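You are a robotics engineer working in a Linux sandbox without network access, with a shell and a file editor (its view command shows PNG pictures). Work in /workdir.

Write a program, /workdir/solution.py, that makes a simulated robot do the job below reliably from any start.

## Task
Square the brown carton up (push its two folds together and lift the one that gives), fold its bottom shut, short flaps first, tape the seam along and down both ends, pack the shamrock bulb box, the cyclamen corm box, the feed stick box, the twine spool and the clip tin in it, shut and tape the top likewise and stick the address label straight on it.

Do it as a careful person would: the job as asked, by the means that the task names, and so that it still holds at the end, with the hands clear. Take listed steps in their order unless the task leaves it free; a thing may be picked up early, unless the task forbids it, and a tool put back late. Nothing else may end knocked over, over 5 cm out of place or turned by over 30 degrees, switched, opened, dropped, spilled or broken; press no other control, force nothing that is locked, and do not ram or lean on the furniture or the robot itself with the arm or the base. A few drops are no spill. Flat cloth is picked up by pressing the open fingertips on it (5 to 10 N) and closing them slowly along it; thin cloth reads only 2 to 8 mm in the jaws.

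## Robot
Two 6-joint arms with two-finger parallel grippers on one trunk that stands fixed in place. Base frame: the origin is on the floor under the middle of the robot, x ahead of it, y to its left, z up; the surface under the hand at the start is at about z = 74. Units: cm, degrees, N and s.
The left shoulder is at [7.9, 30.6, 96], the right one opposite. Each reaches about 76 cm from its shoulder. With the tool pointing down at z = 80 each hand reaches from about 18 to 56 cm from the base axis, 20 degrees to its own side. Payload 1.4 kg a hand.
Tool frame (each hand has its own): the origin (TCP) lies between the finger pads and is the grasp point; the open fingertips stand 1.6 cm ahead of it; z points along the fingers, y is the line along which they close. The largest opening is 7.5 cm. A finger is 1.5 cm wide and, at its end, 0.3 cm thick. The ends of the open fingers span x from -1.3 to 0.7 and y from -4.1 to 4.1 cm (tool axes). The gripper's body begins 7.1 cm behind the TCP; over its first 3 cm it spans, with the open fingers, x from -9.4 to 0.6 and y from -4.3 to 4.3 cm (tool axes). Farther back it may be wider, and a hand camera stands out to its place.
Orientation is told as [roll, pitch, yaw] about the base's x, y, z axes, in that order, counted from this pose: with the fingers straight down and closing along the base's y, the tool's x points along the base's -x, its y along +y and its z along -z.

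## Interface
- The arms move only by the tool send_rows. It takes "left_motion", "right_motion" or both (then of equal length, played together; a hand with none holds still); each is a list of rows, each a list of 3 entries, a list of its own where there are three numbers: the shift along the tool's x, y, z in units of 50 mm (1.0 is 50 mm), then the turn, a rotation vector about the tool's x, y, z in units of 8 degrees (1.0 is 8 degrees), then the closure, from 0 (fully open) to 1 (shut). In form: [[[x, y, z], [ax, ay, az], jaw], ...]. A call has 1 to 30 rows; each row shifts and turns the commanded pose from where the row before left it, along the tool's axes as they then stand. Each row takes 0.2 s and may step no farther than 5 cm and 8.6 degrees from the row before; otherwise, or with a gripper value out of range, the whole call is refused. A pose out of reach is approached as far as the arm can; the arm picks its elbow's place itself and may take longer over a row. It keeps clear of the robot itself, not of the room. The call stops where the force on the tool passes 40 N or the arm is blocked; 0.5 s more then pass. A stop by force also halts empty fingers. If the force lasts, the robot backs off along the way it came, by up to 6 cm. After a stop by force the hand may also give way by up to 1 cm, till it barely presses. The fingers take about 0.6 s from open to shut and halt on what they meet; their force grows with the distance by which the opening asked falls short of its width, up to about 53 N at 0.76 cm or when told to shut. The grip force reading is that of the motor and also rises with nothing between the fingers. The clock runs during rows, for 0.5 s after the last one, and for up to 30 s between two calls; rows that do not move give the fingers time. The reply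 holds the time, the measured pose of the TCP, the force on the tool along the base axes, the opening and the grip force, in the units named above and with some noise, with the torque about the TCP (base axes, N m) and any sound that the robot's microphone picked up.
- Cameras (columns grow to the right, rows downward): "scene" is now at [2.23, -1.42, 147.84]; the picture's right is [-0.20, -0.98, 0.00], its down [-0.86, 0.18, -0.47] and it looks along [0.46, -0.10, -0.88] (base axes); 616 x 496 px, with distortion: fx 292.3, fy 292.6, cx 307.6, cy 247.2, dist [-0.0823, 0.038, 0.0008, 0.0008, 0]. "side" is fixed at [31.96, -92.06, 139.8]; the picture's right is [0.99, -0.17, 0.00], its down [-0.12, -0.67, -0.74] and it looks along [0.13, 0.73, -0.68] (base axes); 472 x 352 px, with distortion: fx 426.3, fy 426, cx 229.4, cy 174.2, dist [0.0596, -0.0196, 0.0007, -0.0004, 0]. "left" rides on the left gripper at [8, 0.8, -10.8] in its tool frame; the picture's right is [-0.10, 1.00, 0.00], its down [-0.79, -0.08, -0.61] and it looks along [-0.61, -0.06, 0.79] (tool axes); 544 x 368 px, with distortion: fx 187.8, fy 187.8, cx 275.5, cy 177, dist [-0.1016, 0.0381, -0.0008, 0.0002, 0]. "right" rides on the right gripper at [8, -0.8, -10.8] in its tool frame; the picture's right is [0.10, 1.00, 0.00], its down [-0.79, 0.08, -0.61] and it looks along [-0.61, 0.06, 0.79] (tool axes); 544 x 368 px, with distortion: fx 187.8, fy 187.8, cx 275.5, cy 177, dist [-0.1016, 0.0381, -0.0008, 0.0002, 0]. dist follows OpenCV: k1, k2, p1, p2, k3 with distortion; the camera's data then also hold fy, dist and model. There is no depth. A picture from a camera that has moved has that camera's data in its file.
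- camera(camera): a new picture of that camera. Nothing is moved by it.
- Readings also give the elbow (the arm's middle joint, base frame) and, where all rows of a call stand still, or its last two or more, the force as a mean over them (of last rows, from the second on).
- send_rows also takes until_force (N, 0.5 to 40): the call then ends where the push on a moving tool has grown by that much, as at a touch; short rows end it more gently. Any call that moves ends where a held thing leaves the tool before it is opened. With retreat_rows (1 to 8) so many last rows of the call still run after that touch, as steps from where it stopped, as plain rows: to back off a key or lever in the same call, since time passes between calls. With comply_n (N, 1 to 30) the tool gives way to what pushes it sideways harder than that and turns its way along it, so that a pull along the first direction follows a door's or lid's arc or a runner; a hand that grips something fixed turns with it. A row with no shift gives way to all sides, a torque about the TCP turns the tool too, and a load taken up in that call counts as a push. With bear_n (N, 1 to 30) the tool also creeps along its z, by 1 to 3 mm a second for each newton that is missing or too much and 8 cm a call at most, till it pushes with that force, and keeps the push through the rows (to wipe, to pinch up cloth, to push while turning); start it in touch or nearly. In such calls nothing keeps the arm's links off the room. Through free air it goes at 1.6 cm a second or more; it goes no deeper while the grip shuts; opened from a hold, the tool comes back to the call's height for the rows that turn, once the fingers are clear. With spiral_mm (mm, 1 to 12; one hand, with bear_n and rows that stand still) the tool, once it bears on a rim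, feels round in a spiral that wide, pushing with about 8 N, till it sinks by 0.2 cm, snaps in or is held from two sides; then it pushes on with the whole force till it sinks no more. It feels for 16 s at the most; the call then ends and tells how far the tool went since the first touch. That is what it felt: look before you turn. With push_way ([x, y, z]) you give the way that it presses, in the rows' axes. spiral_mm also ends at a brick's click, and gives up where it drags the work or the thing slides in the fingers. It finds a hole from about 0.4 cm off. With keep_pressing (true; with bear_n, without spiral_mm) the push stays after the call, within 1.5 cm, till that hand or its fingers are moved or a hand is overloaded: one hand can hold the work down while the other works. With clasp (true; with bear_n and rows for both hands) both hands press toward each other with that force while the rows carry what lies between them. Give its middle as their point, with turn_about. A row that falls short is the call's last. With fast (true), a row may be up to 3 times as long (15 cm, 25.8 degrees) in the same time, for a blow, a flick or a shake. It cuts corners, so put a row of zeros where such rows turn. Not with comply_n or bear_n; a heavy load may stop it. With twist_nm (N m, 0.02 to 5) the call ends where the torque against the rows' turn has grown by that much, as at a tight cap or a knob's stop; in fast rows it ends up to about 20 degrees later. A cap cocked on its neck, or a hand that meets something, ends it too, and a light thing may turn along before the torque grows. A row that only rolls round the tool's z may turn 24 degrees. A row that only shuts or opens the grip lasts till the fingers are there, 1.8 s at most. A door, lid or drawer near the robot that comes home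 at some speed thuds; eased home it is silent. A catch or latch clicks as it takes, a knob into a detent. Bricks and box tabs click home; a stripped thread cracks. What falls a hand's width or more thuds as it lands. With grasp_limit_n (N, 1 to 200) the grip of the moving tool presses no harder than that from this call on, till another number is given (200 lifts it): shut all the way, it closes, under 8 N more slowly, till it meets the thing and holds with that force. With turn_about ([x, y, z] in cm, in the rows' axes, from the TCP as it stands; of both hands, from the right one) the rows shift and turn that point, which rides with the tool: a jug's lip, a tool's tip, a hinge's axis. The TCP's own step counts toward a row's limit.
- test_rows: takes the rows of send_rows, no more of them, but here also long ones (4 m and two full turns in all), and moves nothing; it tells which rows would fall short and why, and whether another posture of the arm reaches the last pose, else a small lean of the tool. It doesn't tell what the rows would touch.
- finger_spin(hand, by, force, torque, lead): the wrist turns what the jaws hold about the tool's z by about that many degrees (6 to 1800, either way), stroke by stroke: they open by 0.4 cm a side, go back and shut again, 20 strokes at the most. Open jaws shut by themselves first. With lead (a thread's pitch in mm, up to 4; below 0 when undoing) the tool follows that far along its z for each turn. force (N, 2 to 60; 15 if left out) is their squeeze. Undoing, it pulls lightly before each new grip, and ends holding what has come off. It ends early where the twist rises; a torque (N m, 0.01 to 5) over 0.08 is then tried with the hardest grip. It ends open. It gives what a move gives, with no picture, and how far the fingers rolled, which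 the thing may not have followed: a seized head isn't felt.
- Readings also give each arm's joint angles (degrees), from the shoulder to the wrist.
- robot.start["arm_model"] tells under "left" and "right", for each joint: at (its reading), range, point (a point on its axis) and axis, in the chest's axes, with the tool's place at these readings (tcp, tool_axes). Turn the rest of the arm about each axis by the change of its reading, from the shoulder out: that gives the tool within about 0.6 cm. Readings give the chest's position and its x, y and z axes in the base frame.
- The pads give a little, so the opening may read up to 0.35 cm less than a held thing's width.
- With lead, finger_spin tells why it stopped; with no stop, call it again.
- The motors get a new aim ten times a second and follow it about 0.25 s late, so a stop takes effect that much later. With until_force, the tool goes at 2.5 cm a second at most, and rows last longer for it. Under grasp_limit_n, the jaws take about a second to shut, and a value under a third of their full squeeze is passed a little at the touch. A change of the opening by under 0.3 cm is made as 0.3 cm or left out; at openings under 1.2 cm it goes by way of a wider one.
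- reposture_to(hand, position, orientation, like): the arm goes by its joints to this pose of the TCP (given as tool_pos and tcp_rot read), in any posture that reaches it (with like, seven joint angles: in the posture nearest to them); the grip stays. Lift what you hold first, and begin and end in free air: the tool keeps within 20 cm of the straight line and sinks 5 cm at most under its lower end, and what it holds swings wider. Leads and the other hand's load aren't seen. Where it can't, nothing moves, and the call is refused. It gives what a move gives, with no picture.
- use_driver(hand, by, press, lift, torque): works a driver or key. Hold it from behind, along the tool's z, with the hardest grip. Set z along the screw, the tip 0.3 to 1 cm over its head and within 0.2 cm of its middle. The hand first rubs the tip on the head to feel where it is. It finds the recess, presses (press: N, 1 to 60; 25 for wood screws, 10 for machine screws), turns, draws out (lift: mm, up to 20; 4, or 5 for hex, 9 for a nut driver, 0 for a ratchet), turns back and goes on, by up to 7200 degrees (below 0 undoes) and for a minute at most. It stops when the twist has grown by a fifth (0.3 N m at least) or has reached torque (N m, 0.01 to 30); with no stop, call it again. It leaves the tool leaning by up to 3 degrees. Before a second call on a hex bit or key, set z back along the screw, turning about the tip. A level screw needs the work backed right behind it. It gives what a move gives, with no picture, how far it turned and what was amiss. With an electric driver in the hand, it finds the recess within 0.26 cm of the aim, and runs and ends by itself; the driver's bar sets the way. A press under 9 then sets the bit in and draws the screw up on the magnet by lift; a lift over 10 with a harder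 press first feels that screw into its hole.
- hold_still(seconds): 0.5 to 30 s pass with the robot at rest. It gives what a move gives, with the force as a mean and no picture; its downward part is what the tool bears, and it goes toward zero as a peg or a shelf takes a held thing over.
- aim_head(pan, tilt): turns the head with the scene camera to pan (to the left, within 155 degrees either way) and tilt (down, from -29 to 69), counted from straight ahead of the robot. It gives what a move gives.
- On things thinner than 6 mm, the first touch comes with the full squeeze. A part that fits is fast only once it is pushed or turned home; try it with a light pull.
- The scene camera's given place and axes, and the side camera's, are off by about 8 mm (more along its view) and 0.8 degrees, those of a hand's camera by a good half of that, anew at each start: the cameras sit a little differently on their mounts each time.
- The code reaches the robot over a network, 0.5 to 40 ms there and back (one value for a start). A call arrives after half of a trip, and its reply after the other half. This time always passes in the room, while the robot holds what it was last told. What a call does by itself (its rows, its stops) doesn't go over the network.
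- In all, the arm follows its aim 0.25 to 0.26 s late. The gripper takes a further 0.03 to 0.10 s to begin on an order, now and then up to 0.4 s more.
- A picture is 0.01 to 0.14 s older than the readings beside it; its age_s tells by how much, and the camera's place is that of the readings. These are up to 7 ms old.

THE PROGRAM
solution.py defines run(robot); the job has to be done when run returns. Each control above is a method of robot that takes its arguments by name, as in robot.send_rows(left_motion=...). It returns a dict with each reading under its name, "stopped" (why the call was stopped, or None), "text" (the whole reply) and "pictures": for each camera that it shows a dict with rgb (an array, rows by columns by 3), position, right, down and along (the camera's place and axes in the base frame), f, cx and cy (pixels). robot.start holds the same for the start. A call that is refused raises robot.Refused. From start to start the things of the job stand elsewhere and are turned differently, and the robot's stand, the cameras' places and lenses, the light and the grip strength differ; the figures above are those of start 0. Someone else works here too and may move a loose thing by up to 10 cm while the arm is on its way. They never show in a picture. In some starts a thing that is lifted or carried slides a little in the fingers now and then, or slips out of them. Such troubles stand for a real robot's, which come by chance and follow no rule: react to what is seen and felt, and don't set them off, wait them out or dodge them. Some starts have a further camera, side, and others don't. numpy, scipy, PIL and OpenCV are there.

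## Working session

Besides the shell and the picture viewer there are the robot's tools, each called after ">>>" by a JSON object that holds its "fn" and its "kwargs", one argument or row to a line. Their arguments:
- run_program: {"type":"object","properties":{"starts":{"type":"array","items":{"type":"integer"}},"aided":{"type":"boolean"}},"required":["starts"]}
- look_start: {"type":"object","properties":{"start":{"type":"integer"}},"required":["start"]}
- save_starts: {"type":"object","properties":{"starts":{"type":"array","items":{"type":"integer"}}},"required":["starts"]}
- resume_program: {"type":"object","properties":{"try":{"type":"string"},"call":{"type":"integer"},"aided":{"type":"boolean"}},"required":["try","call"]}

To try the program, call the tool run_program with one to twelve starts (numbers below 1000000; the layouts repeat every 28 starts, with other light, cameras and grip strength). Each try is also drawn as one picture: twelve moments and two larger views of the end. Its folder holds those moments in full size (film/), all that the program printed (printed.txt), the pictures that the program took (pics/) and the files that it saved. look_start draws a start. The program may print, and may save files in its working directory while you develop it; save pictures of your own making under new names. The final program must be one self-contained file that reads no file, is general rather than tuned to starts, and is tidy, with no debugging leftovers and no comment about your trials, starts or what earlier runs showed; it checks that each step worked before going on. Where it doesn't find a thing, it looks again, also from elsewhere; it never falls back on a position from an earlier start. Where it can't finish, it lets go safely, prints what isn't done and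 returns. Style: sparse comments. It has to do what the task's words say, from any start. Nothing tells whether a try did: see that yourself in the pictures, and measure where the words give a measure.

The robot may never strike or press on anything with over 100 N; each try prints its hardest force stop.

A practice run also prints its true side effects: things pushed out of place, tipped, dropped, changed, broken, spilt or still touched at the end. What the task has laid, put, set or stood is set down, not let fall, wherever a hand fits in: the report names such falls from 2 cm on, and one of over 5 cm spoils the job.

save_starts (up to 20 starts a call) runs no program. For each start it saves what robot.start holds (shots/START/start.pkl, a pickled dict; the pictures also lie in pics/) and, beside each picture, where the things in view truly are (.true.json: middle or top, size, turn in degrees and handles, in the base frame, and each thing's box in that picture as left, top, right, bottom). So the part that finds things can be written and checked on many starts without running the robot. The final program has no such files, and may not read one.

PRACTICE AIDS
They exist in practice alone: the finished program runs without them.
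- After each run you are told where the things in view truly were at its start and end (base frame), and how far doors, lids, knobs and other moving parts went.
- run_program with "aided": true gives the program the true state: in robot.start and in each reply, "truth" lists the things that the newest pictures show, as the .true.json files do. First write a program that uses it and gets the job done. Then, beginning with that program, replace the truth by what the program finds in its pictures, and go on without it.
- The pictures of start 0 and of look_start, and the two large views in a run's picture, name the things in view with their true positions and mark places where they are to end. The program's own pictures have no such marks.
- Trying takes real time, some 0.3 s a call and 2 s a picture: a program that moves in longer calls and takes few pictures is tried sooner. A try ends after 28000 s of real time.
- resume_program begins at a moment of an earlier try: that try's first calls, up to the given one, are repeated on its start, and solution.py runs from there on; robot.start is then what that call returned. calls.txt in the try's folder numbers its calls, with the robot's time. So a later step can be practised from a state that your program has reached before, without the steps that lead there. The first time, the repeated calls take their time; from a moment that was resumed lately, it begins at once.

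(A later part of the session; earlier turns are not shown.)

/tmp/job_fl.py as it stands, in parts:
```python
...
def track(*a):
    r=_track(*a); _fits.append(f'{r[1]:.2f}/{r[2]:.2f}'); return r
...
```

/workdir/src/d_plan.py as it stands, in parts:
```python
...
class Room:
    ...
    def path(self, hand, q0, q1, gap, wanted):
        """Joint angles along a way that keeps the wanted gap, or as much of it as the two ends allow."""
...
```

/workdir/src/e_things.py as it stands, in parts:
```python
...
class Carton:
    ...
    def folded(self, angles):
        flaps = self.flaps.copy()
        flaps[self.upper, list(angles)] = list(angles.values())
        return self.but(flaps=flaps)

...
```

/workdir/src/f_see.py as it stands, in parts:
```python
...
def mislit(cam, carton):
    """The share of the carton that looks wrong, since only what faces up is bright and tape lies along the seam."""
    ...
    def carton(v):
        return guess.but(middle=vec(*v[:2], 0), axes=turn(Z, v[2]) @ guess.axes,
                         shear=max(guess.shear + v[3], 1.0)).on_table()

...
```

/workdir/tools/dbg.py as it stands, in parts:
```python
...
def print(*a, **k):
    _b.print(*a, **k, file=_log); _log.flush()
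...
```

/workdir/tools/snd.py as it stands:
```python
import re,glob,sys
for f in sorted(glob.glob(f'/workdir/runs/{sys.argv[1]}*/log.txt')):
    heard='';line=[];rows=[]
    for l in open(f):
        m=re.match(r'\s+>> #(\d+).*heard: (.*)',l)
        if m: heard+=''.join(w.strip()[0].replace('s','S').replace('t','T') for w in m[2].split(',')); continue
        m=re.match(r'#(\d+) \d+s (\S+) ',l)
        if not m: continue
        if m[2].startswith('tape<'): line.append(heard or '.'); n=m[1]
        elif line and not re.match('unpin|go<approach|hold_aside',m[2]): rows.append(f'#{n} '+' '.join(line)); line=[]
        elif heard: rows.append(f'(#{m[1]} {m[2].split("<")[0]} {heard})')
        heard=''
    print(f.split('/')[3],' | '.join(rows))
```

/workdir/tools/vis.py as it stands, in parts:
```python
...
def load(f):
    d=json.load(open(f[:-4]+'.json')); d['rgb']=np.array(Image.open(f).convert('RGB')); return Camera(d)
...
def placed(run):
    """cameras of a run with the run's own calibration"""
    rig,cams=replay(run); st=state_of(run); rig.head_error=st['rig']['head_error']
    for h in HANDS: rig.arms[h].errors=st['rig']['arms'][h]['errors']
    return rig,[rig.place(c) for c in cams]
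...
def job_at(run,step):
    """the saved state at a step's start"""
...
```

View /workdir/v/a.png

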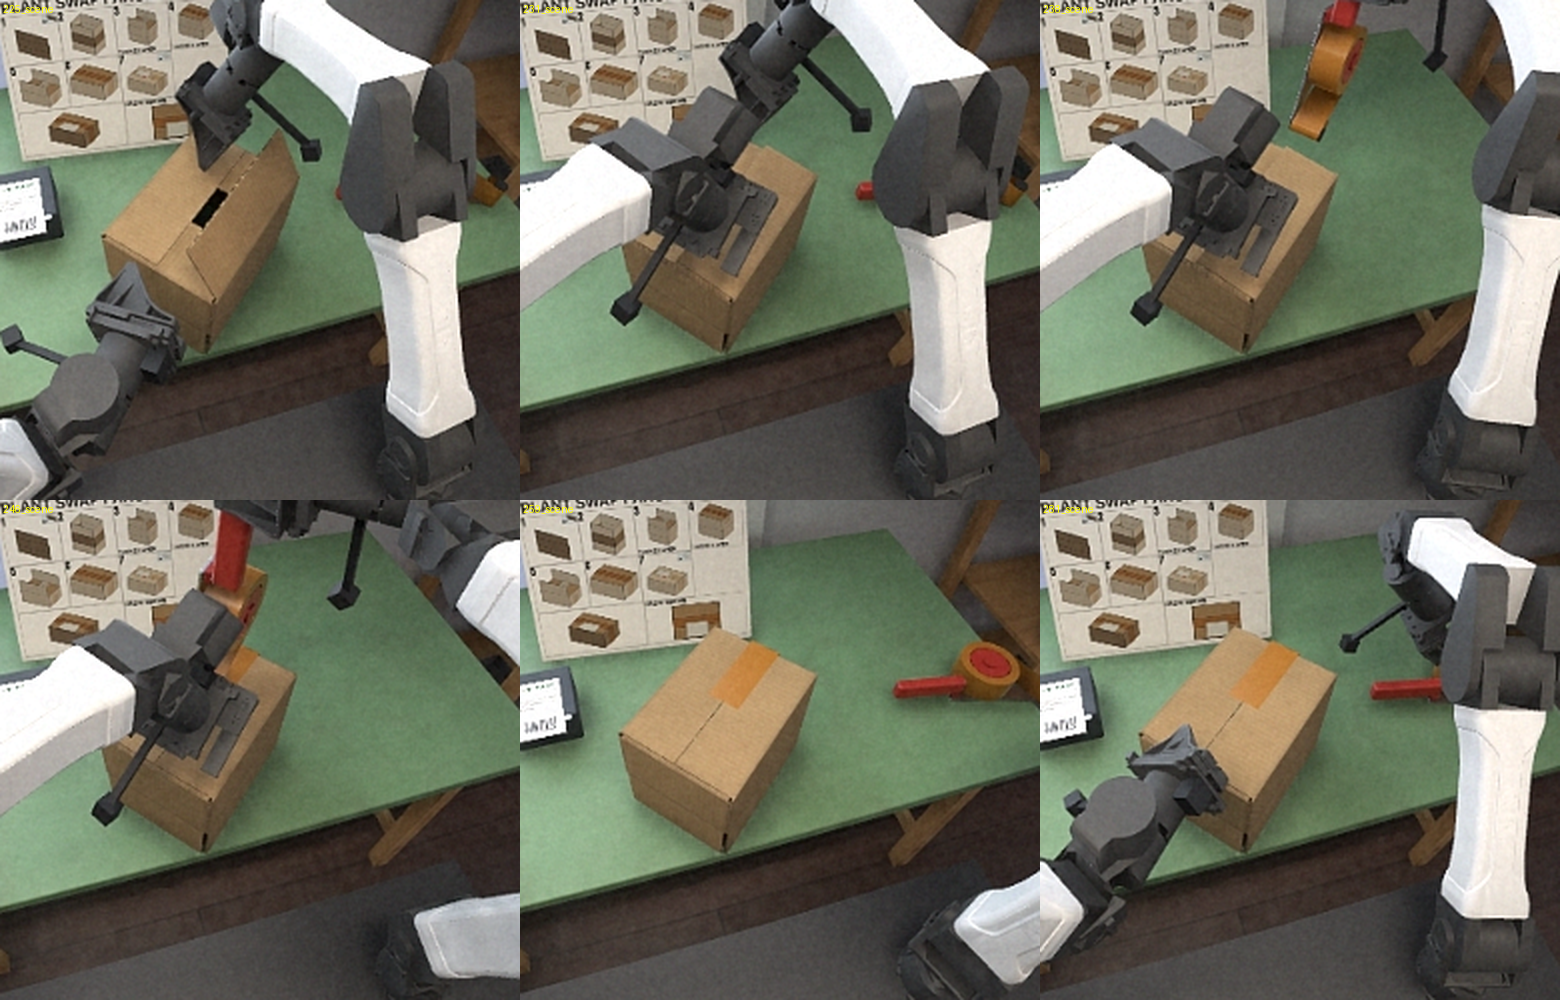

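```bash
cd /workdir; cat runs/121_start155/pics/238_scene.json | head -c 600; echo; grep -n camera runs/121_start155/calls.txt | awk '{print NR, $0}' | sed -n 28,48p; ls runs/121_start155/pics/*.png | grep -v 000_ | awk '{print NR, $0}' | sed -n 28,40p; sed -n 172,200p runs/121_start155/calls.txt | tr '\n' ';'; sed -n '/class Rig/,$p' src/b_rig.py
```

```text
{"position": [3.26, -2.09, 149.11], "right": [-0.2582, -0.9661, 0.0], "down": [-0.7618, 0.2036, -0.615], "along": [0.5941, -0.1588, -0.7885], "f": 251.8, "cx": 307.6, "cy": 247.2, "fy": 252.0, "dist": [-0.0823, 0.038, 0.0008, 0.0008, 0], "model": "radial", "age_s": 0.026}
28 154:154 399.2 s camera
29 157:157 412.5 s camera
30 166:166 429.0 s camera
31 170:170 444.8 s camera
32 179:179 457.4 s camera
33 181:181 463.0 s camera
34 190:190 484.7 s camera
35 196:196 504.5 s camera
36 198:198 509.7 s camera
37 203:203 519.0 s camera
38 211:211 538.1 s camera
39 217:217 552.9 s camera
40 223:223 574.1 s camera
41 224:224 575.7 s camera
42 227:227 583.8 s camera
43 236:236 595.3 s camera
44 239:239 608.1 s camera
45 244:244 613.4 s camera
46 250:250 636.3 s camera
47 251:251 638.0 s camera
48 254:254 652.5 s camera
28 runs/121_start155/pics/188_scene.png
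29 runs/121_start155/pics/191_right.png
30 runs/121_start155/pics/201_right.png
31 runs/121_start155/pics/205_scene.png
32 runs/121_start155/pics/214_scene.png
33 runs/121_start155/pics/216_scene.png
34 runs/121_start155/pics/225_scene.png
35 runs/121_start155/pics/231_scene.png
36 runs/121_start155/pics/233_right.png
37 runs/121_start155/pics/238_scene.png
38 runs/121_start155/pics/246_scene.png
39 runs/121_start155/pics/252_right.png
40 runs/121_start155/pics/259_scene.png
172 448.4 s send_rows;173 450.1 s send_rows;174 451.5 s send_rows;175 452.9 s send_rows;176 454.2 s send_rows;177 455.5 s send_rows;178 457.4 s send_rows;179 457.4 s camera;180 463.0 s send_rows;181 463.0 s camera;182 465.0 s send_rows;183 466.2 s send_rows;184 471.1 s send_rows;185 475.9 s send_rows;186 478.7 s send_rows;187 480.0 s send_rows;188 481.5 s send_rows;189 484.7 s send_rows;190 484.7 s camera;191 490.9 s send_rows;192 495.3 s send_rows;193 499.5 s send_rows;194 502.7 s send_rows;195 504.4 s send_rows;196 504.5 s camera;197 509.7 s send_rows;198 509.7 s camera;199 511.8 s send_rows;200 512.9 s send_rows;class Rig:
    """Turns way points in true coordinates into rows."""

    def __init__(self, robot):
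        self.robot = robot
        self.last = robot.start
        self.arms = {h: Arm(h) for h in HANDS}
        self.head_error = np.zeros(6)
        self.heard = ""
        self.cmd = {h: self.reading(h) for h in HANDS}
        self.doubts = {h: (self.cmd[h][0], 0 * SCATTER) for h in HANDS}
        self.goal = {}
        for h in HANDS:
            self.sync(h, 0.0)

    def sync(self, hand, jaw=None):
        self.goal[hand] = [*self.pose(hand), self.goal[hand][2] if jaw is None else jaw, NO_PUSH]

    def settle(self, hand):
        """Near its limits the robot may change its aim unasked; a Kalman filter follows that from rests in free air."""
        if self.arms[hand].weight[0].any():
            return
        (p0, R0), (p, R), (at, doubt) = self.cmd[hand], self.reading(hand), self.doubts[hand]
        lever = np.eye(6)
        lever[:3, 3:] = np.radians(np.cross(np.eye(3), p - at)).T
        doubt, miss = lever @ doubt @ lever.T + 0.025 * SCATTER, np.r_[p - p0, rotvec(R @ R0.T)]
        if miss @ np.linalg.solve(doubt + SCATTER, miss) > 22:
            doubt = doubt + 25 * SCATTER
        gain = doubt @ np.linalg.inv(doubt + SCATTER)
        self.cmd[hand] = p0 + gain[:3] @ miss, from_rotvec(gain[3:] @ miss) @ R0
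        self.doubts[hand] = p, doubt - gain @ doubt

    def reading(self, hand):
        return np.array(self.last[hand + "_tool_pos"], float), rpy(*self.last[hand + "_tcp_rot"])

    def pose(self, hand):
        return self.arms[hand].true_pose(*self.reading(hand))

    def opening(self, hand):
        return self.last[hand + "_opening"]

    def look(self, name):
        cam = Camera(self.robot.camera(camera=name)["pictures"][name])
        cam.name, cam.given = name, (cam.pos, cam.R)
        if name in HANDS:
            cam.reading, cam.opening = self.reading(name), self.opening(name)
        return self.place(cam)

    def place(self, cam, errors=None):
        pos, R = cam.given
        if cam.name in HANDS:
            errors = self.arms[cam.name].errors if errors is None else errors
            p0, R0 = cam.reading
            p1, R1 = self.arms[cam.name].true_pose(p0, R0, errors)
            cam.pos = p1 + R1 @ (R0.T @ (pos - p0) + errors[12:])
            cam.R = R1 @ from_rotvec(errors[9:12]) @ R0.T @ R
        elif cam.name == "scene":
            errors = self.head_error if errors is None else errors
            cam.pos, cam.R = pos + R @ errors[3:], R @ from_rotvec(errors[:3])
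        return cam

    def wait(self, seconds):
        self.last = self.robot.hold_still(seconds=seconds)

    def head(self, pan, tilt):
        self.last = self.robot.aim_head(pan=float(pan), tilt=float(tilt))

    def follow(self, paths, step=3.0, spin=7.0, **options):
        """paths: for each hand a list of (position, axes, jaw, push); None keeps the value before."""
        now = {h: self.goal[h] for h in paths}
        tracks = {h: [] for h in paths}
        for i in range(max(map(len, paths.values()))):
            goal, count = {}, 1
            for h, path in paths.items():
                given = (tuple(path[i]) if i < len(path) else ()) + (None,) * 4
                goal[h] = [now[h][k] if given[k] is None else given[k] for k in range(4)]
                far = max(np.linalg.norm(goal[h][0] - now[h][0]),
                          np.linalg.norm(goal[h][0] - now[h][0] + 0.4 * (goal[h][3][0] - now[h][3][0]))) / step
                round_ = np.linalg.norm(rotvec(now[h][1].T @ goal[h][1])) / spin
                count = max(count, int(np.ceil(max(far, round_) - 1e-6)))
            for h in paths:
                (p0, R0, _, f0), (p1, R1, jaw, f1) = now[h], goal[h]
                twist = rotvec(R0.T @ R1)
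                for s in np.arange(1, count + 1) / count:
                    push = (f0[0] + (f1[0] - f0[0]) * s, f1[1] if f1[0].any() else f0[1])
                    tracks[h].append([p0 + (p1 - p0) * s, R0 @ from_rotvec(twist * s), jaw, push])
                now[h] = goal[h]
        return self.play(tracks, options)

    def play(self, tracks, options):
        """Gives False where the arms were stopped, or fell well short of a pose."""
        rows, stations = {h: [] for h in tracks}, []
        at = {h: self.cmd[h] for h in tracks}
        length = len(next(iter(tracks.values())))
        for i in range(length):
            to = {h: reachable(h, *self.arms[h].command(t[i][0], t[i][1], t[i][3]), t[i][3][1])
                  for h, t in tracks.items()}
            shift, twist = {h: to[h][0] - at[h][0] for h in tracks}, {h: rotvec(at[h][1].T @ to[h][1]) for h in tracks}
            count = int(max(max(np.linalg.norm(shift[h]) / 4.9, np.linalg.norm(twist[h]) / 8.4) for h in tracks)) + 1
            for _ in range(count):
                for h, (p, R) in at.items():
                    rows[h].append([(R.T @ shift[h] / count / 5).tolist(), (twist[h] / count / 8).tolist(),
                                    float(tracks[h][i][2])])
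                at = {h: (p + shift[h] / count, R @ from_rotvec(twist[h] / count)) for h, (p, R) in at.items()}
                stations.append((i, at))
            at = to
        chunk = int(np.ceil(len(stations) / np.ceil(len(stations) / 30)))
        for i in range(0, len(stations), chunk):
            self.last = self.robot.send_rows(**{h + "_motion": r[i:i + chunk] for h, r in rows.items()}, **options)
            self.heard += self.last.get("heard", "")
            if self.last["stopped"] or "out of reach" in self.last["text"]:
                short = re.search(r"row (\d+): [^;]*; short by ([\d.]+) cm and ([\d.]+) degrees", self.last["text"])
                row, far, askew = map(float,
                                      short.groups()) if short and not self.last["stopped"] else (1, np.inf, np.inf)
                done, asked = stations[i + int(row) - 1]
                for h in HANDS if self.last["stopped"] else tracks:
                    p, R = self.reading(h)
                    pressing = h in asked and np.linalg.norm(asked[h][0] - p) > far + 0.7
                    self.cmd[h], self.doubts[h] = asked[h] if pressing else (p, R), (p, 10 * SCATTER)
                for h in tracks:
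                    self.sync(h, rows[h][i:i + chunk][-1][2])
                if far > 2.5 or askew > 10:
                    return False
                return self.play({h: t[done + 1:] for h, t in tracks.items()},
                                 options) if done + 1 < length else self.arrive(tracks)
        self.cmd.update(at)
        return self.arrive(tracks)

    def arrive(self, tracks):
        self.goal.update({h: track[-1] for h, track in tracks.items()})
        return True

    def move(self, hand, p=None, R=None, jaw=None, push=None, **options):
        return self.follow({hand: [(p, R, jaw, push)]}, **options)
```

```bash
cd /workdir; sed -n 200,213p runs/121_start155/calls.txt | tr '\n' ';'; echo; python3 tools/snd.py 118 | cut -c1-230; python3 tools/snd.py 116 | cut -c1-230
```

```text
200 512.9 s send_rows;201 514.7 s send_rows;202 519.0 s send_rows;203 519.0 s camera;204 521.3 s send_rows;205 523.2 s send_rows;206 526.3 s send_rows;207 527.7 s send_rows;208 531.4 s send_rows;209 536.9 s send_rows;210 538.1 s send_rows;211 538.1 s camera;212 547.1 s send_rows;213 548.5 s send_rows;
118_start29 (#195 tape_up rr) | (#196 tape_up r) | (#198 tape_along rrr) | (#204 tape_along rrrrrr) | (#207 tape_down rr) | (#208 tape_down S) | (#502 tape_up rr) | (#503 tape_up r) | (#505 tape_along rrr) | (#511 tape_along rrrrr
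118_start31 (#198 tape_up rr) | (#201 tape_along rrr) | (#207 tape_along rrrrrr) | (#210 tape_down rr) | (#211 tape_down S) | (#455 tape_up rSrr) | (#458 tape_along rrr) | (#464 tape_along rrrrrr) | (#467 tape_down rrSr) | (#468 t
118_start34 (#207 tape_up rr) | (#208 tape_up r) | (#210 tape_along rrr) | (#216 tape_along rrrrrr) | (#219 tape_down rr) | (#220 tape_down S) | (#442 tape_up rSr) | (#443 tape_up r) | (#444 tape_up r) | (#445 tape_along rrr) | (#
118_start36 (#219 tape_up rr) | (#220 tape_up r) | (#222 tape_along rrr) | (#228 tape_along rrrrrr) | (#231 tape_down rr) | (#232 tape_down S) | (#469 tape_up rSr) | (#470 tape_up r) | (#472 tape_along rrr) | (#478 tape_along rrrr
118_start37 (#649 tape_up rr) | (#650 tape_up r) | (#652 tape_along rrr) | (#658 tape_along rrrrrr) | (#660 tape_down r) | (#661 tape_down r) | (#662 tape_down S) | (#900 tape_up rSrr) | (#903 tape_along rrr) | (#909 tape_along rr
118_start39 (#224 tape_up rr) | (#225 tape_up r) | (#227 tape_along rrr) | (#233 tape_along rrrrrr) | (#236 tape_down rr) | (#237 tape_down S) | (#475 tape_up rSrr) | (#478 tape_along rrr) | (#484 tape_along rrrrrr) | (#487 tape_d
118_start44 (#209 tape_up rr) | (#212 tape_along rrr) | (#218 tape_along rrrrrr) | (#221 tape_down rr) | (#222 tape_down S) | (#461 tape_up rSrr) | (#464 tape_along rrr) | (#470 tape_along rrrrrr) | (#473 tape_down rrSr) | (#474 t
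118_start52 (#197 tape_up rr) | (#198 tape_up r) | (#200 tape_along rrr) | (#206 tape_along rrrrrr) | (#209 tape_down rr) | (#210 tape_down S) | (#214 go T) | (#500 tape_up rSrr) | (#501 tape_up r) | (#503 tape_along rrr) | (#509 
118_start53 (#220 tape_up rr) | (#221 tape_up r) | (#223 tape_along rr) | (#229 tape_along rrrrrrr) | (#232 tape_down rr) | (#233 tape_down S) | (#487 tape_up rSr) | (#488 tape_up r) | (#490 tape_along rrr) | (#496 tape_along rrrr
118_start54 (#195 tape_up rr) | (#198 tape_along rrr) | (#204 tape_along rrrrrr) | (#207 tape_down rr) | (#208 tape_down S) | (#462 tape_up rSrr) | (#463 tape_up r) | (#465 tape_along rrr) | (#471 tape_along rrrrrr) | (#474 tape_d
118_start56 (#218 tape_up rr) | (#221 tape_along r) | (#224 go S) | (#265 tape_up r) | (#266 tape_up rr) | (#268 tape_along rr) | (#274 tape_along rrrrrrr) | (#277 tape_down rr) | (#278 tape_down S) | (#518 tape_up rSr) | (#519 ta
118_start69 (#223 tape_up r) | (#224 tape_up r) | (#226 tape_along rrrr) | (#232 tape_along rrrrrr) | (#235 tape_down rr) | (#236 tape_down S) | (#470 tape_up rSrr) | (#472 tape_up r) | (#473 tape_along rrr) | (#479 tape_along rrr
116_start28 (#215 tape_up rr) | (#218 tape_along rrrr) | (#224 tape_along rrrrrr) | (#227 tape_down rr) | (#228 tape_down S) | (#457 tape_up rSr) | (#458 tape_up r) | (#459 tape_up r) | (#460 tape_along rrr) | (#466 tape_along rrr
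116_start30 (#221 tape_up rr) | (#224 tape_along rrr) | (#230 tape_along rrrrrr) | (#233 tape_down rr) | (#234 tape_down S) | (#508 tape_up rSr) | (#509 tape_up rr) | (#511 tape_along rrr) | (#517 tape_along rrrrrr) | (#520 tape_d
116_start33 (#209 tape_up rr) | (#212 tape_along rrr) | (#218 tape_along rrrrrr) | (#220 tape_down r) | (#221 tape_down r) | (#222 tape_down S) | (#469 tape_up rSrr) | (#470 tape_up r) | (#472 tape_along rrr) | (#478 tape_along rr
116_start35 (#211 tape_up rr) | (#213 tape_up r) | (#214 tape_along rrr) | (#220 tape_along rrrrrr) | (#223 tape_down rr) | (#224 tape_down S) | (#472 tape_up rSr) | (#473 tape_up r) | (#475 tape_along rrr) | (#479 hold_aside r) |
116_start38 (#237 tape_up rr) | (#240 tape_along rrr) | (#246 tape_along rrrrrr) | (#249 tape_down rr) | (#250 tape_down S) | (#463 tape_up rSrr) | (#465 tape_up r) | (#466 tape_along rrr) | (#472 tape_along rrrrrr) | (#474 tape_d
116_start40 (#212 tape_up rr) | (#215 tape_along rrr) | (#221 tape_along rrrrrr) | (#224 tape_down rr) | (#225 tape_down S) | (#500 tape_up rSr) | (#501 tape_up r) | (#503 tape_along rrr) | (#509 tape_along rrrrrr) | (#512 tape_do
116_start41 (#225 tape_up r) | (#226 tape_up r) | (#228 tape_along rrr) | (#229 unpin r) | (#234 tape_along rrrrrr) | (#237 tape_down rr) | (#238 tape_down S) | (#480 tape_up rSr) | (#481 tape_up r) | (#483 tape_along rrr) | (#489
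116_start45 (#199 tape_up rr) | (#202 tape_along rrr) | (#208 tape_along rrrrrr) | (#211 tape_down rr) | (#212 tape_down S) | (#459 tape_up r) | (#460 tape_up Srr) | (#463 tape_along rrr) | (#469 tape_along rrrrrr) | (#472 tape_do
116_start48 (#263 tape_up rr) | (#265 tape_up r) | (#266 tape_along rrr) | (#272 tape_along rrrrrrr) | (#275 tape_down rr) | (#276 tape_down S) | (#486 tape_up rSr) | (#487 tape_up r) | (#489 tape_along rrr) | (#492 hold_aside r) 
116_start49 (#229 tape_up rr) | (#231 tape_up r) | (#232 tape_along rrr) | (#238 tape_along rrrrrr) | (#241 tape_down rr) | (#242 tape_down S) | (#478 tape_up rSrr) | (#481 tape_along rrr) | (#487 tape_along rrrrrr) | (#490 tape_d
116_start50 (#213 tape_up rr) | (#214 tape_up r) | (#216 tape_along rrr) | (#222 tape_along rrrrrr) | (#225 tape_down rr) | (#226 tape_down S) | (#502 tape_up rSr) | (#503 tape_up r) | (#505 tape_along rrr) | (#511 tape_along rrrr
116_start55 (#210 tape_up rr) | (#213 tape_along rrr) | (#219 tape_along rrrrrr) | (#222 tape_down rr) | (#223 tape_down S) | (#483 tape_up rSrr) | (#484 tape_up r) | (#486 tape_along rrr) | (#492 tape_along rrrrrr) | (#495 tape_d
```

```bash
cd /workdir; cat tools/vis.py; sed -n '/^class Carton/,/^def lying_carton/p' src/e_things.py; sed -n '/^def track/,/^def find_/p' src/f_see.py | head -80; grep -n "tacked\|taped" src/*.py tools/*.py exp/job.py | cut -c1-170
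```

```text
import json,sys,glob,pickle
import numpy as np, cv2
from PIL import Image, ImageDraw
for _f in sorted(glob.glob('/workdir/src/*.py')): exec(open(_f).read())
np.set_printoptions(precision=2,suppress=True,linewidth=200)
def load(f):
    d=json.load(open(f[:-4]+'.json')); d['rgb']=np.array(Image.open(f).convert('RGB')); return Camera(d)
def tri(obs):
    A=np.zeros((3,3));b=np.zeros(3)
    for c,px in obs:
        d=unit(c.rays(np.array(px,float))); M=np.eye(3)-np.outer(d,d); A+=M;b+=M@c.pos
    p=np.linalg.solve(A,b)
    return p,[np.round(c.project(p)-px,1) for c,px in obs]
def ortho(c,o,ex,ey,w,h,res=0.1):
    u,v=np.meshgrid(np.arange(0,w,res),np.arange(0,h,res))
    px=c.project(o+u[...,None]*ex+v[...,None]*ey).astype(np.float32)
    return cv2.remap(c.rgb,px[...,0],px[...,1],cv2.INTER_CUBIC)
def records(run):
    out=[]
    with open(sorted(glob.glob(f'/workdir/runs/{run}*'))[0]+'/rec.pkl','rb') as f:
        while True:
            try: out.append(pickle.load(f))
            except EOFError: break
    return out
def cam_of(rec,name=None):
    P=rec[2]['pictures']; d=dict(P[name] if name else list(P.values())[0]); d['rgb']=cv2.imdecode(d['rgb'],1); return Camera(d)
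def thing(rec,name):
    for t in rec[2].get('truth',[]):
        if t['name']==name: return t
def pose_of(rec,h): return np.array(rec[2][h+'_tool_pos']),rpy(*rec[2][h+'_tcp_rot'])
def replay(run):
    """rig + cameras of a recorded run (no calibration applied)"""
    rs=records(run)
    class FR: start=dict(rs[0][2])
    rig=Rig(FR()); cams=[]
    for i,r in enumerate(rs[1:],1):
        if r[0]=='camera':
            name=r[1]['camera']; c=cam_of(r); c.name,c.given,c.truth,c.n=name,(c.pos,c.R),{t['name']:t for t in r[2].get('truth',[])},i
            if name in HANDS: c.reading,c.opening=rig.reading(name),rig.opening(name)
            cams.append(c)
        elif 'left_tool_pos' in r[2]: rig.last=r[2]
    return rig,cams
def draw(cam,solids,im=None,col=(255,255,0),pts=None):
    im=cam.rgb.copy() if im is None else im
    for p in outline(cam,solids,.5)[1]: im[int(p[1]+.5),int(p[0]+.5)]=col
    if pts is not None:
        for p in pts: im[int(p[1]+.5),int(p[0]+.5)]=(255,0,0)
    return im
def save(ims,cols,scale=1,f='a'):
    ims=[cv2.resize(i,None,fx=scale,fy=scale,interpolation=cv2.INTER_AREA if scale<1 else cv2.INTER_NEAREST) for i in ims]; h=max(i.shape[0] for i in ims); w=max(i.shape[1] for i in ims)
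    ims=[np.pad(i,((0,h-i.shape[0]),(0,w-i.shape[1]),(0,0))) for i in ims]; ims+=[0*ims[0]]*(-len(ims)%cols)
    Image.fromarray(np.vstack([np.hstack(ims[i:i+cols]) for i in range(0,len(ims),cols)])).save(f'/workdir/v/{f}.png')
def calibrated(run):
    rig,cams=replay(run); sc=cams[0]; tb=find_table(sc); fl=find_flat(sc)
    use=[sc]+[c for c in cams if c.name=='left'][:6]+[c for c in cams if c.name=='right'][:6]
    tb,fl=calibrate(rig,[sc],tb,fl,(8,4,3))
    if len(use)>1: tb,fl=calibrate(rig,use,tb,fl,(30,20,10,5,3))
    for c in cams: rig.place(c)
    return rig,cams,tb,fl
sys.path.insert(0,'/workdir/tools'); from layouts import layout
def true_flat(n):
    t=layout(n)['brown carton inside']; true=vec(*t['top'][:2],0)+heading(t['yaw']+90)*4.5; true[2]=t['yaw']; return true
def shot(n):
    class FR: start=pickle.load(open(f'/workdir/shots/{n}/start.pkl','rb'))
    rig=Rig(FR()); c=Camera(FR.start['pictures']['scene']); c.name,c.given='scene',(c.pos,c.R)
    tb=find_table(c); fl=true_flat(n); tb,fl=calibrate(rig,[c],tb,fl,(10,6,4,3)); return rig,c,tb,fl
def to_seen(n,fl,p):
    t=true_flat(n); return turn(Z,fl[2]-t[2])@(vec(*p)-vec(*t[:2],0))+vec(*fl[:2],0)
def fit_truth(truth,guess):
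    obs=[];a=guess.shear;fl=guess.flaps.copy();W=('front','right','back','left')
    for t in truth.values():
        w=t['name'].split()
        if t['name']=='brown carton': obs.append((None,0,t['centre']))
        elif 'carton' in w and w[-1]=='wall':
            obs.append((None,W.index(w[2]),t['centre'])); a=180-t['now'] if w[2]=='back' else t['now']
        elif 'carton' in w and w[-1]=='flap':
            e=int(w[3]=='top'); fl[e,W.index(w[2])]=t['now']; obs.append((e,W.index(w[2]),t['pivot']))
    if len(obs)<3: return None
    def make(x): return Carton(guess.middle+x[:3],from_rotvec(x[3:6])@guess.axes,a,fl)
    def f(x):
        c=make(x); return np.r_[np.concatenate([(c.wall(i)[0] if e is None else c.flap(e,i)[0])-p for e,i,p in obs]),x*.002]
    return make(least_squares(f,np.zeros(6)).x)
def state_of(run):
    f=sorted(glob.glob(f'/workdir/runs/{run}*/state*.pkl'),key=lambda f:int(f.split('state')[-1][:-4]))[-1]; return pickle.load(open(f,'rb'))
def placed(run):
    """cameras of a run with the run's own calibration"""
    rig,cams=replay(run); st=state_of(run); rig.head_error=st['rig']['head_error']
    for h in HANDS: rig.arms[h].errors=st['rig']['arms'][h]['errors']
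    return rig,[rig.place(c) for c in cams]
def crop(cam,im,p,r=110):
    u,v=cam.project(np.array(p,float)).astype(int); return im[max(v-r,0):v+r,max(u-r,0):u+r]
def job_at(run,step):
    """the saved state at a step's start"""
    d=sorted(glob.glob(f'/workdir/runs/{run}*'))[0]; K={c.__name__:c for c in (Box,Carton,Item,Arm)}
    def live(o):
        if isinstance(o,dict) and '__kind' in o:
            x=object.__new__(K[o['__kind']]); x.__dict__.update({k:live(v) for k,v in o.items() if k!='__kind'}); return x
        if isinstance(o,dict): return {k:live(v) for k,v in o.items()}
        if type(o) in (list,tuple): return type(o)(live(v) for v in o)
        return o
    s=[x for x in (live(pickle.load(open(f,'rb'))) for f in glob.glob(d+'/state*.pkl')) if x['step']==step][0]
    rs=records(run)
    class FR: start=dict(rs[0][2])
    J=Job(FR()); vars(J).update(s['job']); vars(J.rig).update(s['rig']); vars(J.room).update(s['room']); return J,rs

def to_rpy(R): return Rotation.from_matrix(R @ DOWN).as_euler("xyz", degrees=True)
Rig.force=lambda self,hand: np.array(self.last.get(hand + "_mean force", self.last[hand + "_ft_force"]), float)
class Carton:
    """Axes: along the seam, across it, and from bottom to top. Walls 0 and 2 are the long ones; end 0 is the bottom."""

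    def __init__(self, middle, axes, shear=90.0, flaps=None):
        self.middle, self.axes, self.shear = np.array(middle, float), axes, shear
        self.flaps = np.zeros((2, 4)) if flaps is None else np.array(flaps, float)

    def but(self, **changes):
        return Carton(**dict(vars(self), **changes))

    def wall(self, i):
        """Middle, direction, outward normal and length."""
        a, b, h = self.axes.T
        side, sign = a * cos(self.shear) - b * sin(self.shear), 1 if i < 2 else -1
        if i % 2:
            return self.middle + sign * a * LONG / 2, side, sign * cross(h, side), WIDE
        return self.middle - sign * side * WIDE / 2, a, sign * b, LONG

    def flap(self, end, i, angle=None):
        """Hinge middle, hinge direction, direction toward the free edge and outward normal."""
        middle, along, out, _ = self.wall(i)
        up, angle = self.axes[:, 2] * (2 * end - 1), self.flaps[end, i] if angle is None else angle
        return middle + up * RIM[i % 2], along, up * cos(angle) - out * sin(angle), out * cos(angle) + up * sin(angle)

    def panels(self, without=()):
        boxes = []
        for i in range(4):
            middle, along, out, length = self.wall(i)
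            boxes.append(Box(middle, np.column_stack([along, self.axes[:, 2], out]),
                             (length + CARD, 2 * RIM[i % 2], CARD)))
            for end in (0, 1):
                if (end, i) not in without:
                    hinge, along, way, out = self.flap(end, i)
                    boxes.append(Box(hinge + way * FLAP / 2, np.column_stack([along, way, out]),
                                     (length - CARD, FLAP, CARD)))
        return boxes

    def corners(self):
        return np.vstack([b.corners() for b in self.panels()])

    def on_table(self, lift=0.0):
        return self.but(middle=self.middle + Z * (TABLE + lift - self.corners()[:, 2].min()))

    def folded(self, angles):
        flaps = self.flaps.copy()
        flaps[self.upper, list(angles)] = list(angles.values())
        return self.but(flaps=flaps)

    def frame(self):
        """Level directions along the seam to the right and away from the robot, and the shut upper face's middle."""
        ex = unit(self.axes[:, 0] * vec(1, 1, 0))
        return ex, cross(Z, ex), self.middle + Z * (RIM[0] + CARD / 2)

    def sides(self):
        """The near and the far long wall."""
        return (0, 2) if self.axes[:, 1] @ self.frame()[1] < 0 else (2, 0)

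    @property
    def upper(self):
        return int(self.axes[2, 2] > 0)

    @property
    def limp(self):
        """The tube can shear until the short flaps are folded."""
        return not self.flaps.any()

    @property
    def stance(self):
        return round(self.axes[2, 2])

    def rolled(self, angle):
        return self.but(axes=self.axes @ turn(X, angle)).on_table()

    def at(self, place, way):
        return self.but(middle=vec(*place[:2], self.middle[2]),
                        axes=turn(Z, way - bearing(self.axes[:, 0])) @ self.axes)


def moved(a, b):
    turned = np.linalg.norm(rotvec(a.axes.T @ b.axes))
    return np.linalg.norm(a.middle - b.middle) + 0.2 * turned + 0.15 * abs(a.shear - b.shear)


def lying_carton(foot, ex, shear):
def track(cam, guess, reach, turns, shear):
    """The carton near the guess, the share of its outline that is seen, and the share that the picture denies."""
    def carton(v):
        return guess.but(middle=vec(*v[:2], 0), axes=turn(Z, v[2]) @ guess.axes,
                         shear=max(guess.shear + v[3], 1.0)).on_table()

    def shape(v):
        return [box.corners() for box in carton(v).panels()]

    card, table = cam.mask("card", "tape"), cam.mask("table")
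    angles = np.linspace(-turns, turns, 2 * round(turns / 3) + 1)
    place, _ = search(cam, lambda p: shape(np.r_[p, 0]), vec(*guess.middle[:2], 0), np.float32(card) - table,
                      reach, angles)
    values, seen = refine([cam], shape, np.r_[place, 0], ("card", "tape"), (2, 2, 6, shear + 1e-3), (10, 6, 3, 2), 0.7)
    _, pixels, normals = outline(cam, shape(values), 0.7)
    inner, outer = (pixels[:, None] + normals[:, None] * side * np.arange(3, 9)[:, None] for side in (-1, 1))
    body = covered(cam, shape(values))
    wrong = (sample(table & body, inner).min(1) > 0.5) | (sample(card & ~body, outer).min(1) > 0.5)
    return carton(values), seen, wrong.mean()
src/g_eyes.py:29:        self.tumbled, self.tacked, self.taped = set(), set(), set()
src/j_tape.py:194:        self.tacked.add(self.carton.stance)
src/j_tape.py:220:        self.taped.add(self.carton.stance)
src/m_job.py:115:        if stance not in self.taped:
src/m_job.py:119:            (self.hold_down if stance in self.tacked else self.hold_shut)()
src/m_job.py:163:            if carton.stance and carton.stance not in self.tacked:
src/m_job.py:180:                      for angles in folds if carton.stance and carton.stance not in self.tacked]
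src/m_job.py:233:        print("The parcel is packed, taped and labelled.")
exp/job.py:88:    job=Job(robot); _JOB.append(job); first=load_job(job) if robot.source else 0; job.tacked|=job.taped
```

```bash
cd /workdir; cat > /tmp/t1.py <<'E'
import sys; sys.path.insert(0,'tools'); from vis import *
from multiprocessing import Pool
def scores(cam,carton):
    base=carton.folded({0:90,1:90,2:90,3:90})
    folds=[(90,90,90,90),(45,80,45,80),(0,0,0,0)]+[(a,80,b,80) for a,b in product((0,32,53),repeat=2)]
    out=[]
    for f in folds:
        c,s,w=track(cam,base.folded(dict(enumerate(f))),8,14,0); out.append((s-3*w-mislit(cam,c),s,w,f))
    o=max(out[1:]); return f"shut {out[0][0]:.2f} ({out[0][1]:.2f}/{out[0][2]:.2f})  best other {o[0]:.2f} ({o[1]:.2f}/{o[2]:.2f}) {o[3]}"
def one(run):
    txt=[]
    rig,cams=placed(run); d=sorted(glob.glob(f'runs/{run}*'))[0]
    steps={pickle.load(open(f,'rb'))['step']:int(f.split('state')[-1][:-4]) for f in glob.glob(d+'/state*.pkl')}
    for step,what in ((4,'sprung'),(5,'shut'),(8,'sprung'),(9,'shut')):
        if step not in steps: continue
        J,_=job_at(run,step); cam=[c for c in cams if c.name=='scene' and c.n<=steps[step]][-1]
        txt.append(f"{run} step {step} {what}: "+scores(cam,J.carton))
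    if run=='118_start56':
        J,_=job_at(run,5)
        for c in cams:
            if c.name=='scene' and 221<c.n<240: txt.append(f"{run} #{c.n}: "+scores(c,J.carton))
        for n in (246,259,260):
            c=load(f'runs/121_start155/pics/{n}_scene.png'); c.name='scene'; txt.append(f"155 #{n}: "+scores(c,J.carton))
    return '\n'.join(txt)
with Pool(6) as p:
    for t in p.map(one,['118_start56','118_start29','118_start31','118_start34','118_start36','118_start37']): print(t)
E
nproc; time python3 /tmp/t1.py
```

```text
2multiprocessing.pool.RemoteTraceback: 
"""
Traceback (most recent call last):
  File "/tmp/t1.py", line 12, in one
    rig,cams=placed(run); d=sorted(glob.glob(f'runs/{run}*'))[0]
             ~~~~~~^^^^^
  File "/workdir/tools/vis.py", line 87, in placed
    rig,cams=replay(run); st=state_of(run); rig.head_error=st['rig']['head_error']
             ~~~~~~^^^^^
  File "/workdir/tools/vis.py", line 33, in replay
    rs=records(run)
  File "/workdir/tools/vis.py", line 20, in records
    with open(sorted(glob.glob(f'/workdir/runs/{run}*'))[0]+'/rec.pkl','rb') as f:
         ~~~~^^^^^^^^^^^^^^^^^^^^^^^^^^^^^^^^^^^^^^^^^^^^^^^^^^^^^^^^^^^^^^^
FileNotFoundError: [Errno 2] No such file or directory: '/workdir/runs/118_start36/rec.pkl'
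"""

The above exception was the direct cause of the following exception:

Traceback (most recent call last):
  File "/tmp/t1.py", line 26, in <module>
    for t in p.map(one,['118_start56','118_start29','118_start31','118_start34','118_start36','118_start37']): print(t)
             ~~~~~^^^^^^^^^^^^^^^^^^^^^^^^^^^^^^^^^^^^^^^^^^^^^^^^^^^^^^^^^^^^^^^^^^^^^^^^^^^^^^^^^^^^^^^^^^^
FileNotFoundError: [Errno 2] No such file or directory: '/workdir/runs/118_start36/rec.pkl'

real	0m34.217s
user	0m49.885s
sys	0m5.248s
```

```bash
cd /workdir; ls runs/118*/rec.pkl | tr '\n' ' '; df -h /workdir | tail -1; sed -i "s/'118_start36','118_start37'/'118_start39'/; s/Pool(6)/Pool(2)/" /tmp/t1.py; time python3 /tmp/t1.py 2>&1 | tail -40
```

```text
runs/118_start29/rec.pkl runs/118_start31/rec.pkl runs/118_start34/rec.pkl runs/118_start39/rec.pkl runs/118_start44/rec.pkl runs/118_start53/rec.pkl runs/118_start54/rec.pkl runs/118_start56/rec.pkl runs/118_start69/rec.pkl /dev/vda        252G  5.7G   76G   7% /
118_start56 step 4 sprung: shut -0.47 (0.48/0.26)  best other 0.38 (0.56/0.03) (32, 80, 0, 80)
118_start56 step 5 shut: shut 0.63 (0.65/0.00)  best other 0.49 (0.55/0.00) (53, 80, 53, 80)
118_start56 step 8 sprung: shut -0.45 (0.59/0.21)  best other 0.55 (0.73/0.02) (0, 80, 32, 80)
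118_start56 step 9 shut: shut 0.67 (0.69/0.00)  best other 0.52 (0.63/0.01) (53, 80, 53, 80)
118_start56 #223: shut -0.13 (0.48/0.07)  best other 0.25 (0.45/0.05) (0, 0, 0, 0)
118_start56 #235: shut 0.32 (0.65/0.06)  best other 0.50 (0.63/0.00) (53, 80, 53, 80)
118_start56 #236: shut 0.32 (0.65/0.06)  best other 0.49 (0.63/0.00) (53, 80, 53, 80)
118_start56 #239: shut 0.09 (0.42/0.06)  best other 0.28 (0.42/0.00) (53, 80, 53, 80)
155 #246: shut 0.37 (0.55/0.00)  best other 0.24 (0.49/0.02) (53, 80, 0, 80)
155 #259: shut 0.75 (0.79/0.01)  best other 0.57 (0.70/0.03) (53, 80, 53, 80)
155 #260: shut 0.75 (0.80/0.01)  best other 0.57 (0.70/0.03) (53, 80, 53, 80)
118_start29 step 4 sprung: shut -0.54 (0.47/0.27)  best other 0.33 (0.53/0.04) (32, 80, 0, 80)
118_start29 step 5 shut: shut 0.67 (0.71/0.01)  best other 0.27 (0.58/0.09) (53, 80, 53, 80)
118_start29 step 8 sprung: shut -0.80 (0.59/0.23)  best other 0.63 (0.80/0.00) (0, 80, 32, 80)
118_start29 step 9 shut: shut 0.80 (0.85/0.00)  best other 0.61 (0.79/0.04) (53, 80, 53, 80)
118_start31 step 4 sprung: shut -0.51 (0.46/0.26)  best other 0.41 (0.58/0.02) (32, 80, 0, 80)
118_start31 step 5 shut: shut 0.78 (0.79/0.00)  best other 0.44 (0.64/0.04) (53, 80, 32, 80)
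118_start31 step 8 sprung: shut -0.46 (0.48/0.21)  best other 0.57 (0.69/0.00) (0, 80, 32, 80)
118_start31 step 9 shut: shut 0.67 (0.70/0.00)  best other 0.43 (0.56/0.02) (53, 80, 53, 80)
118_start34 step 4 sprung: shut -0.40 (0.56/0.27)  best other 0.54 (0.70/0.03) (32, 80, 0, 80)
118_start34 step 5 shut: shut 0.70 (0.71/0.00)  best other 0.43 (0.62/0.04) (53, 80, 53, 80)
118_start34 step 8 sprung: shut -0.54 (0.57/0.23)  best other 0.69 (0.81/0.00) (0, 80, 32, 80)
118_start34 step 9 shut: shut 0.81 (0.85/0.00)  best other 0.58 (0.78/0.03) (32, 80, 53, 80)
118_start39 step 4 sprung: shut -0.43 (0.55/0.27)  best other 0.51 (0.60/0.00) (32, 80, 0, 80)
118_start39 step 5 shut: shut 0.70 (0.72/0.00)  best other 0.39 (0.61/0.06) (53, 80, 53, 80)
118_start39 step 8 sprung: shut -0.76 (0.57/0.23)  best other 0.65 (0.80/0.00) (0, 80, 32, 80)
118_start39 step 9 shut: shut 0.74 (0.78/0.00)  best other 0.53 (0.71/0.03) (53, 80, 53, 80)
real	0m32.325s
user	1m0.250s
sys	0m2.373s
```

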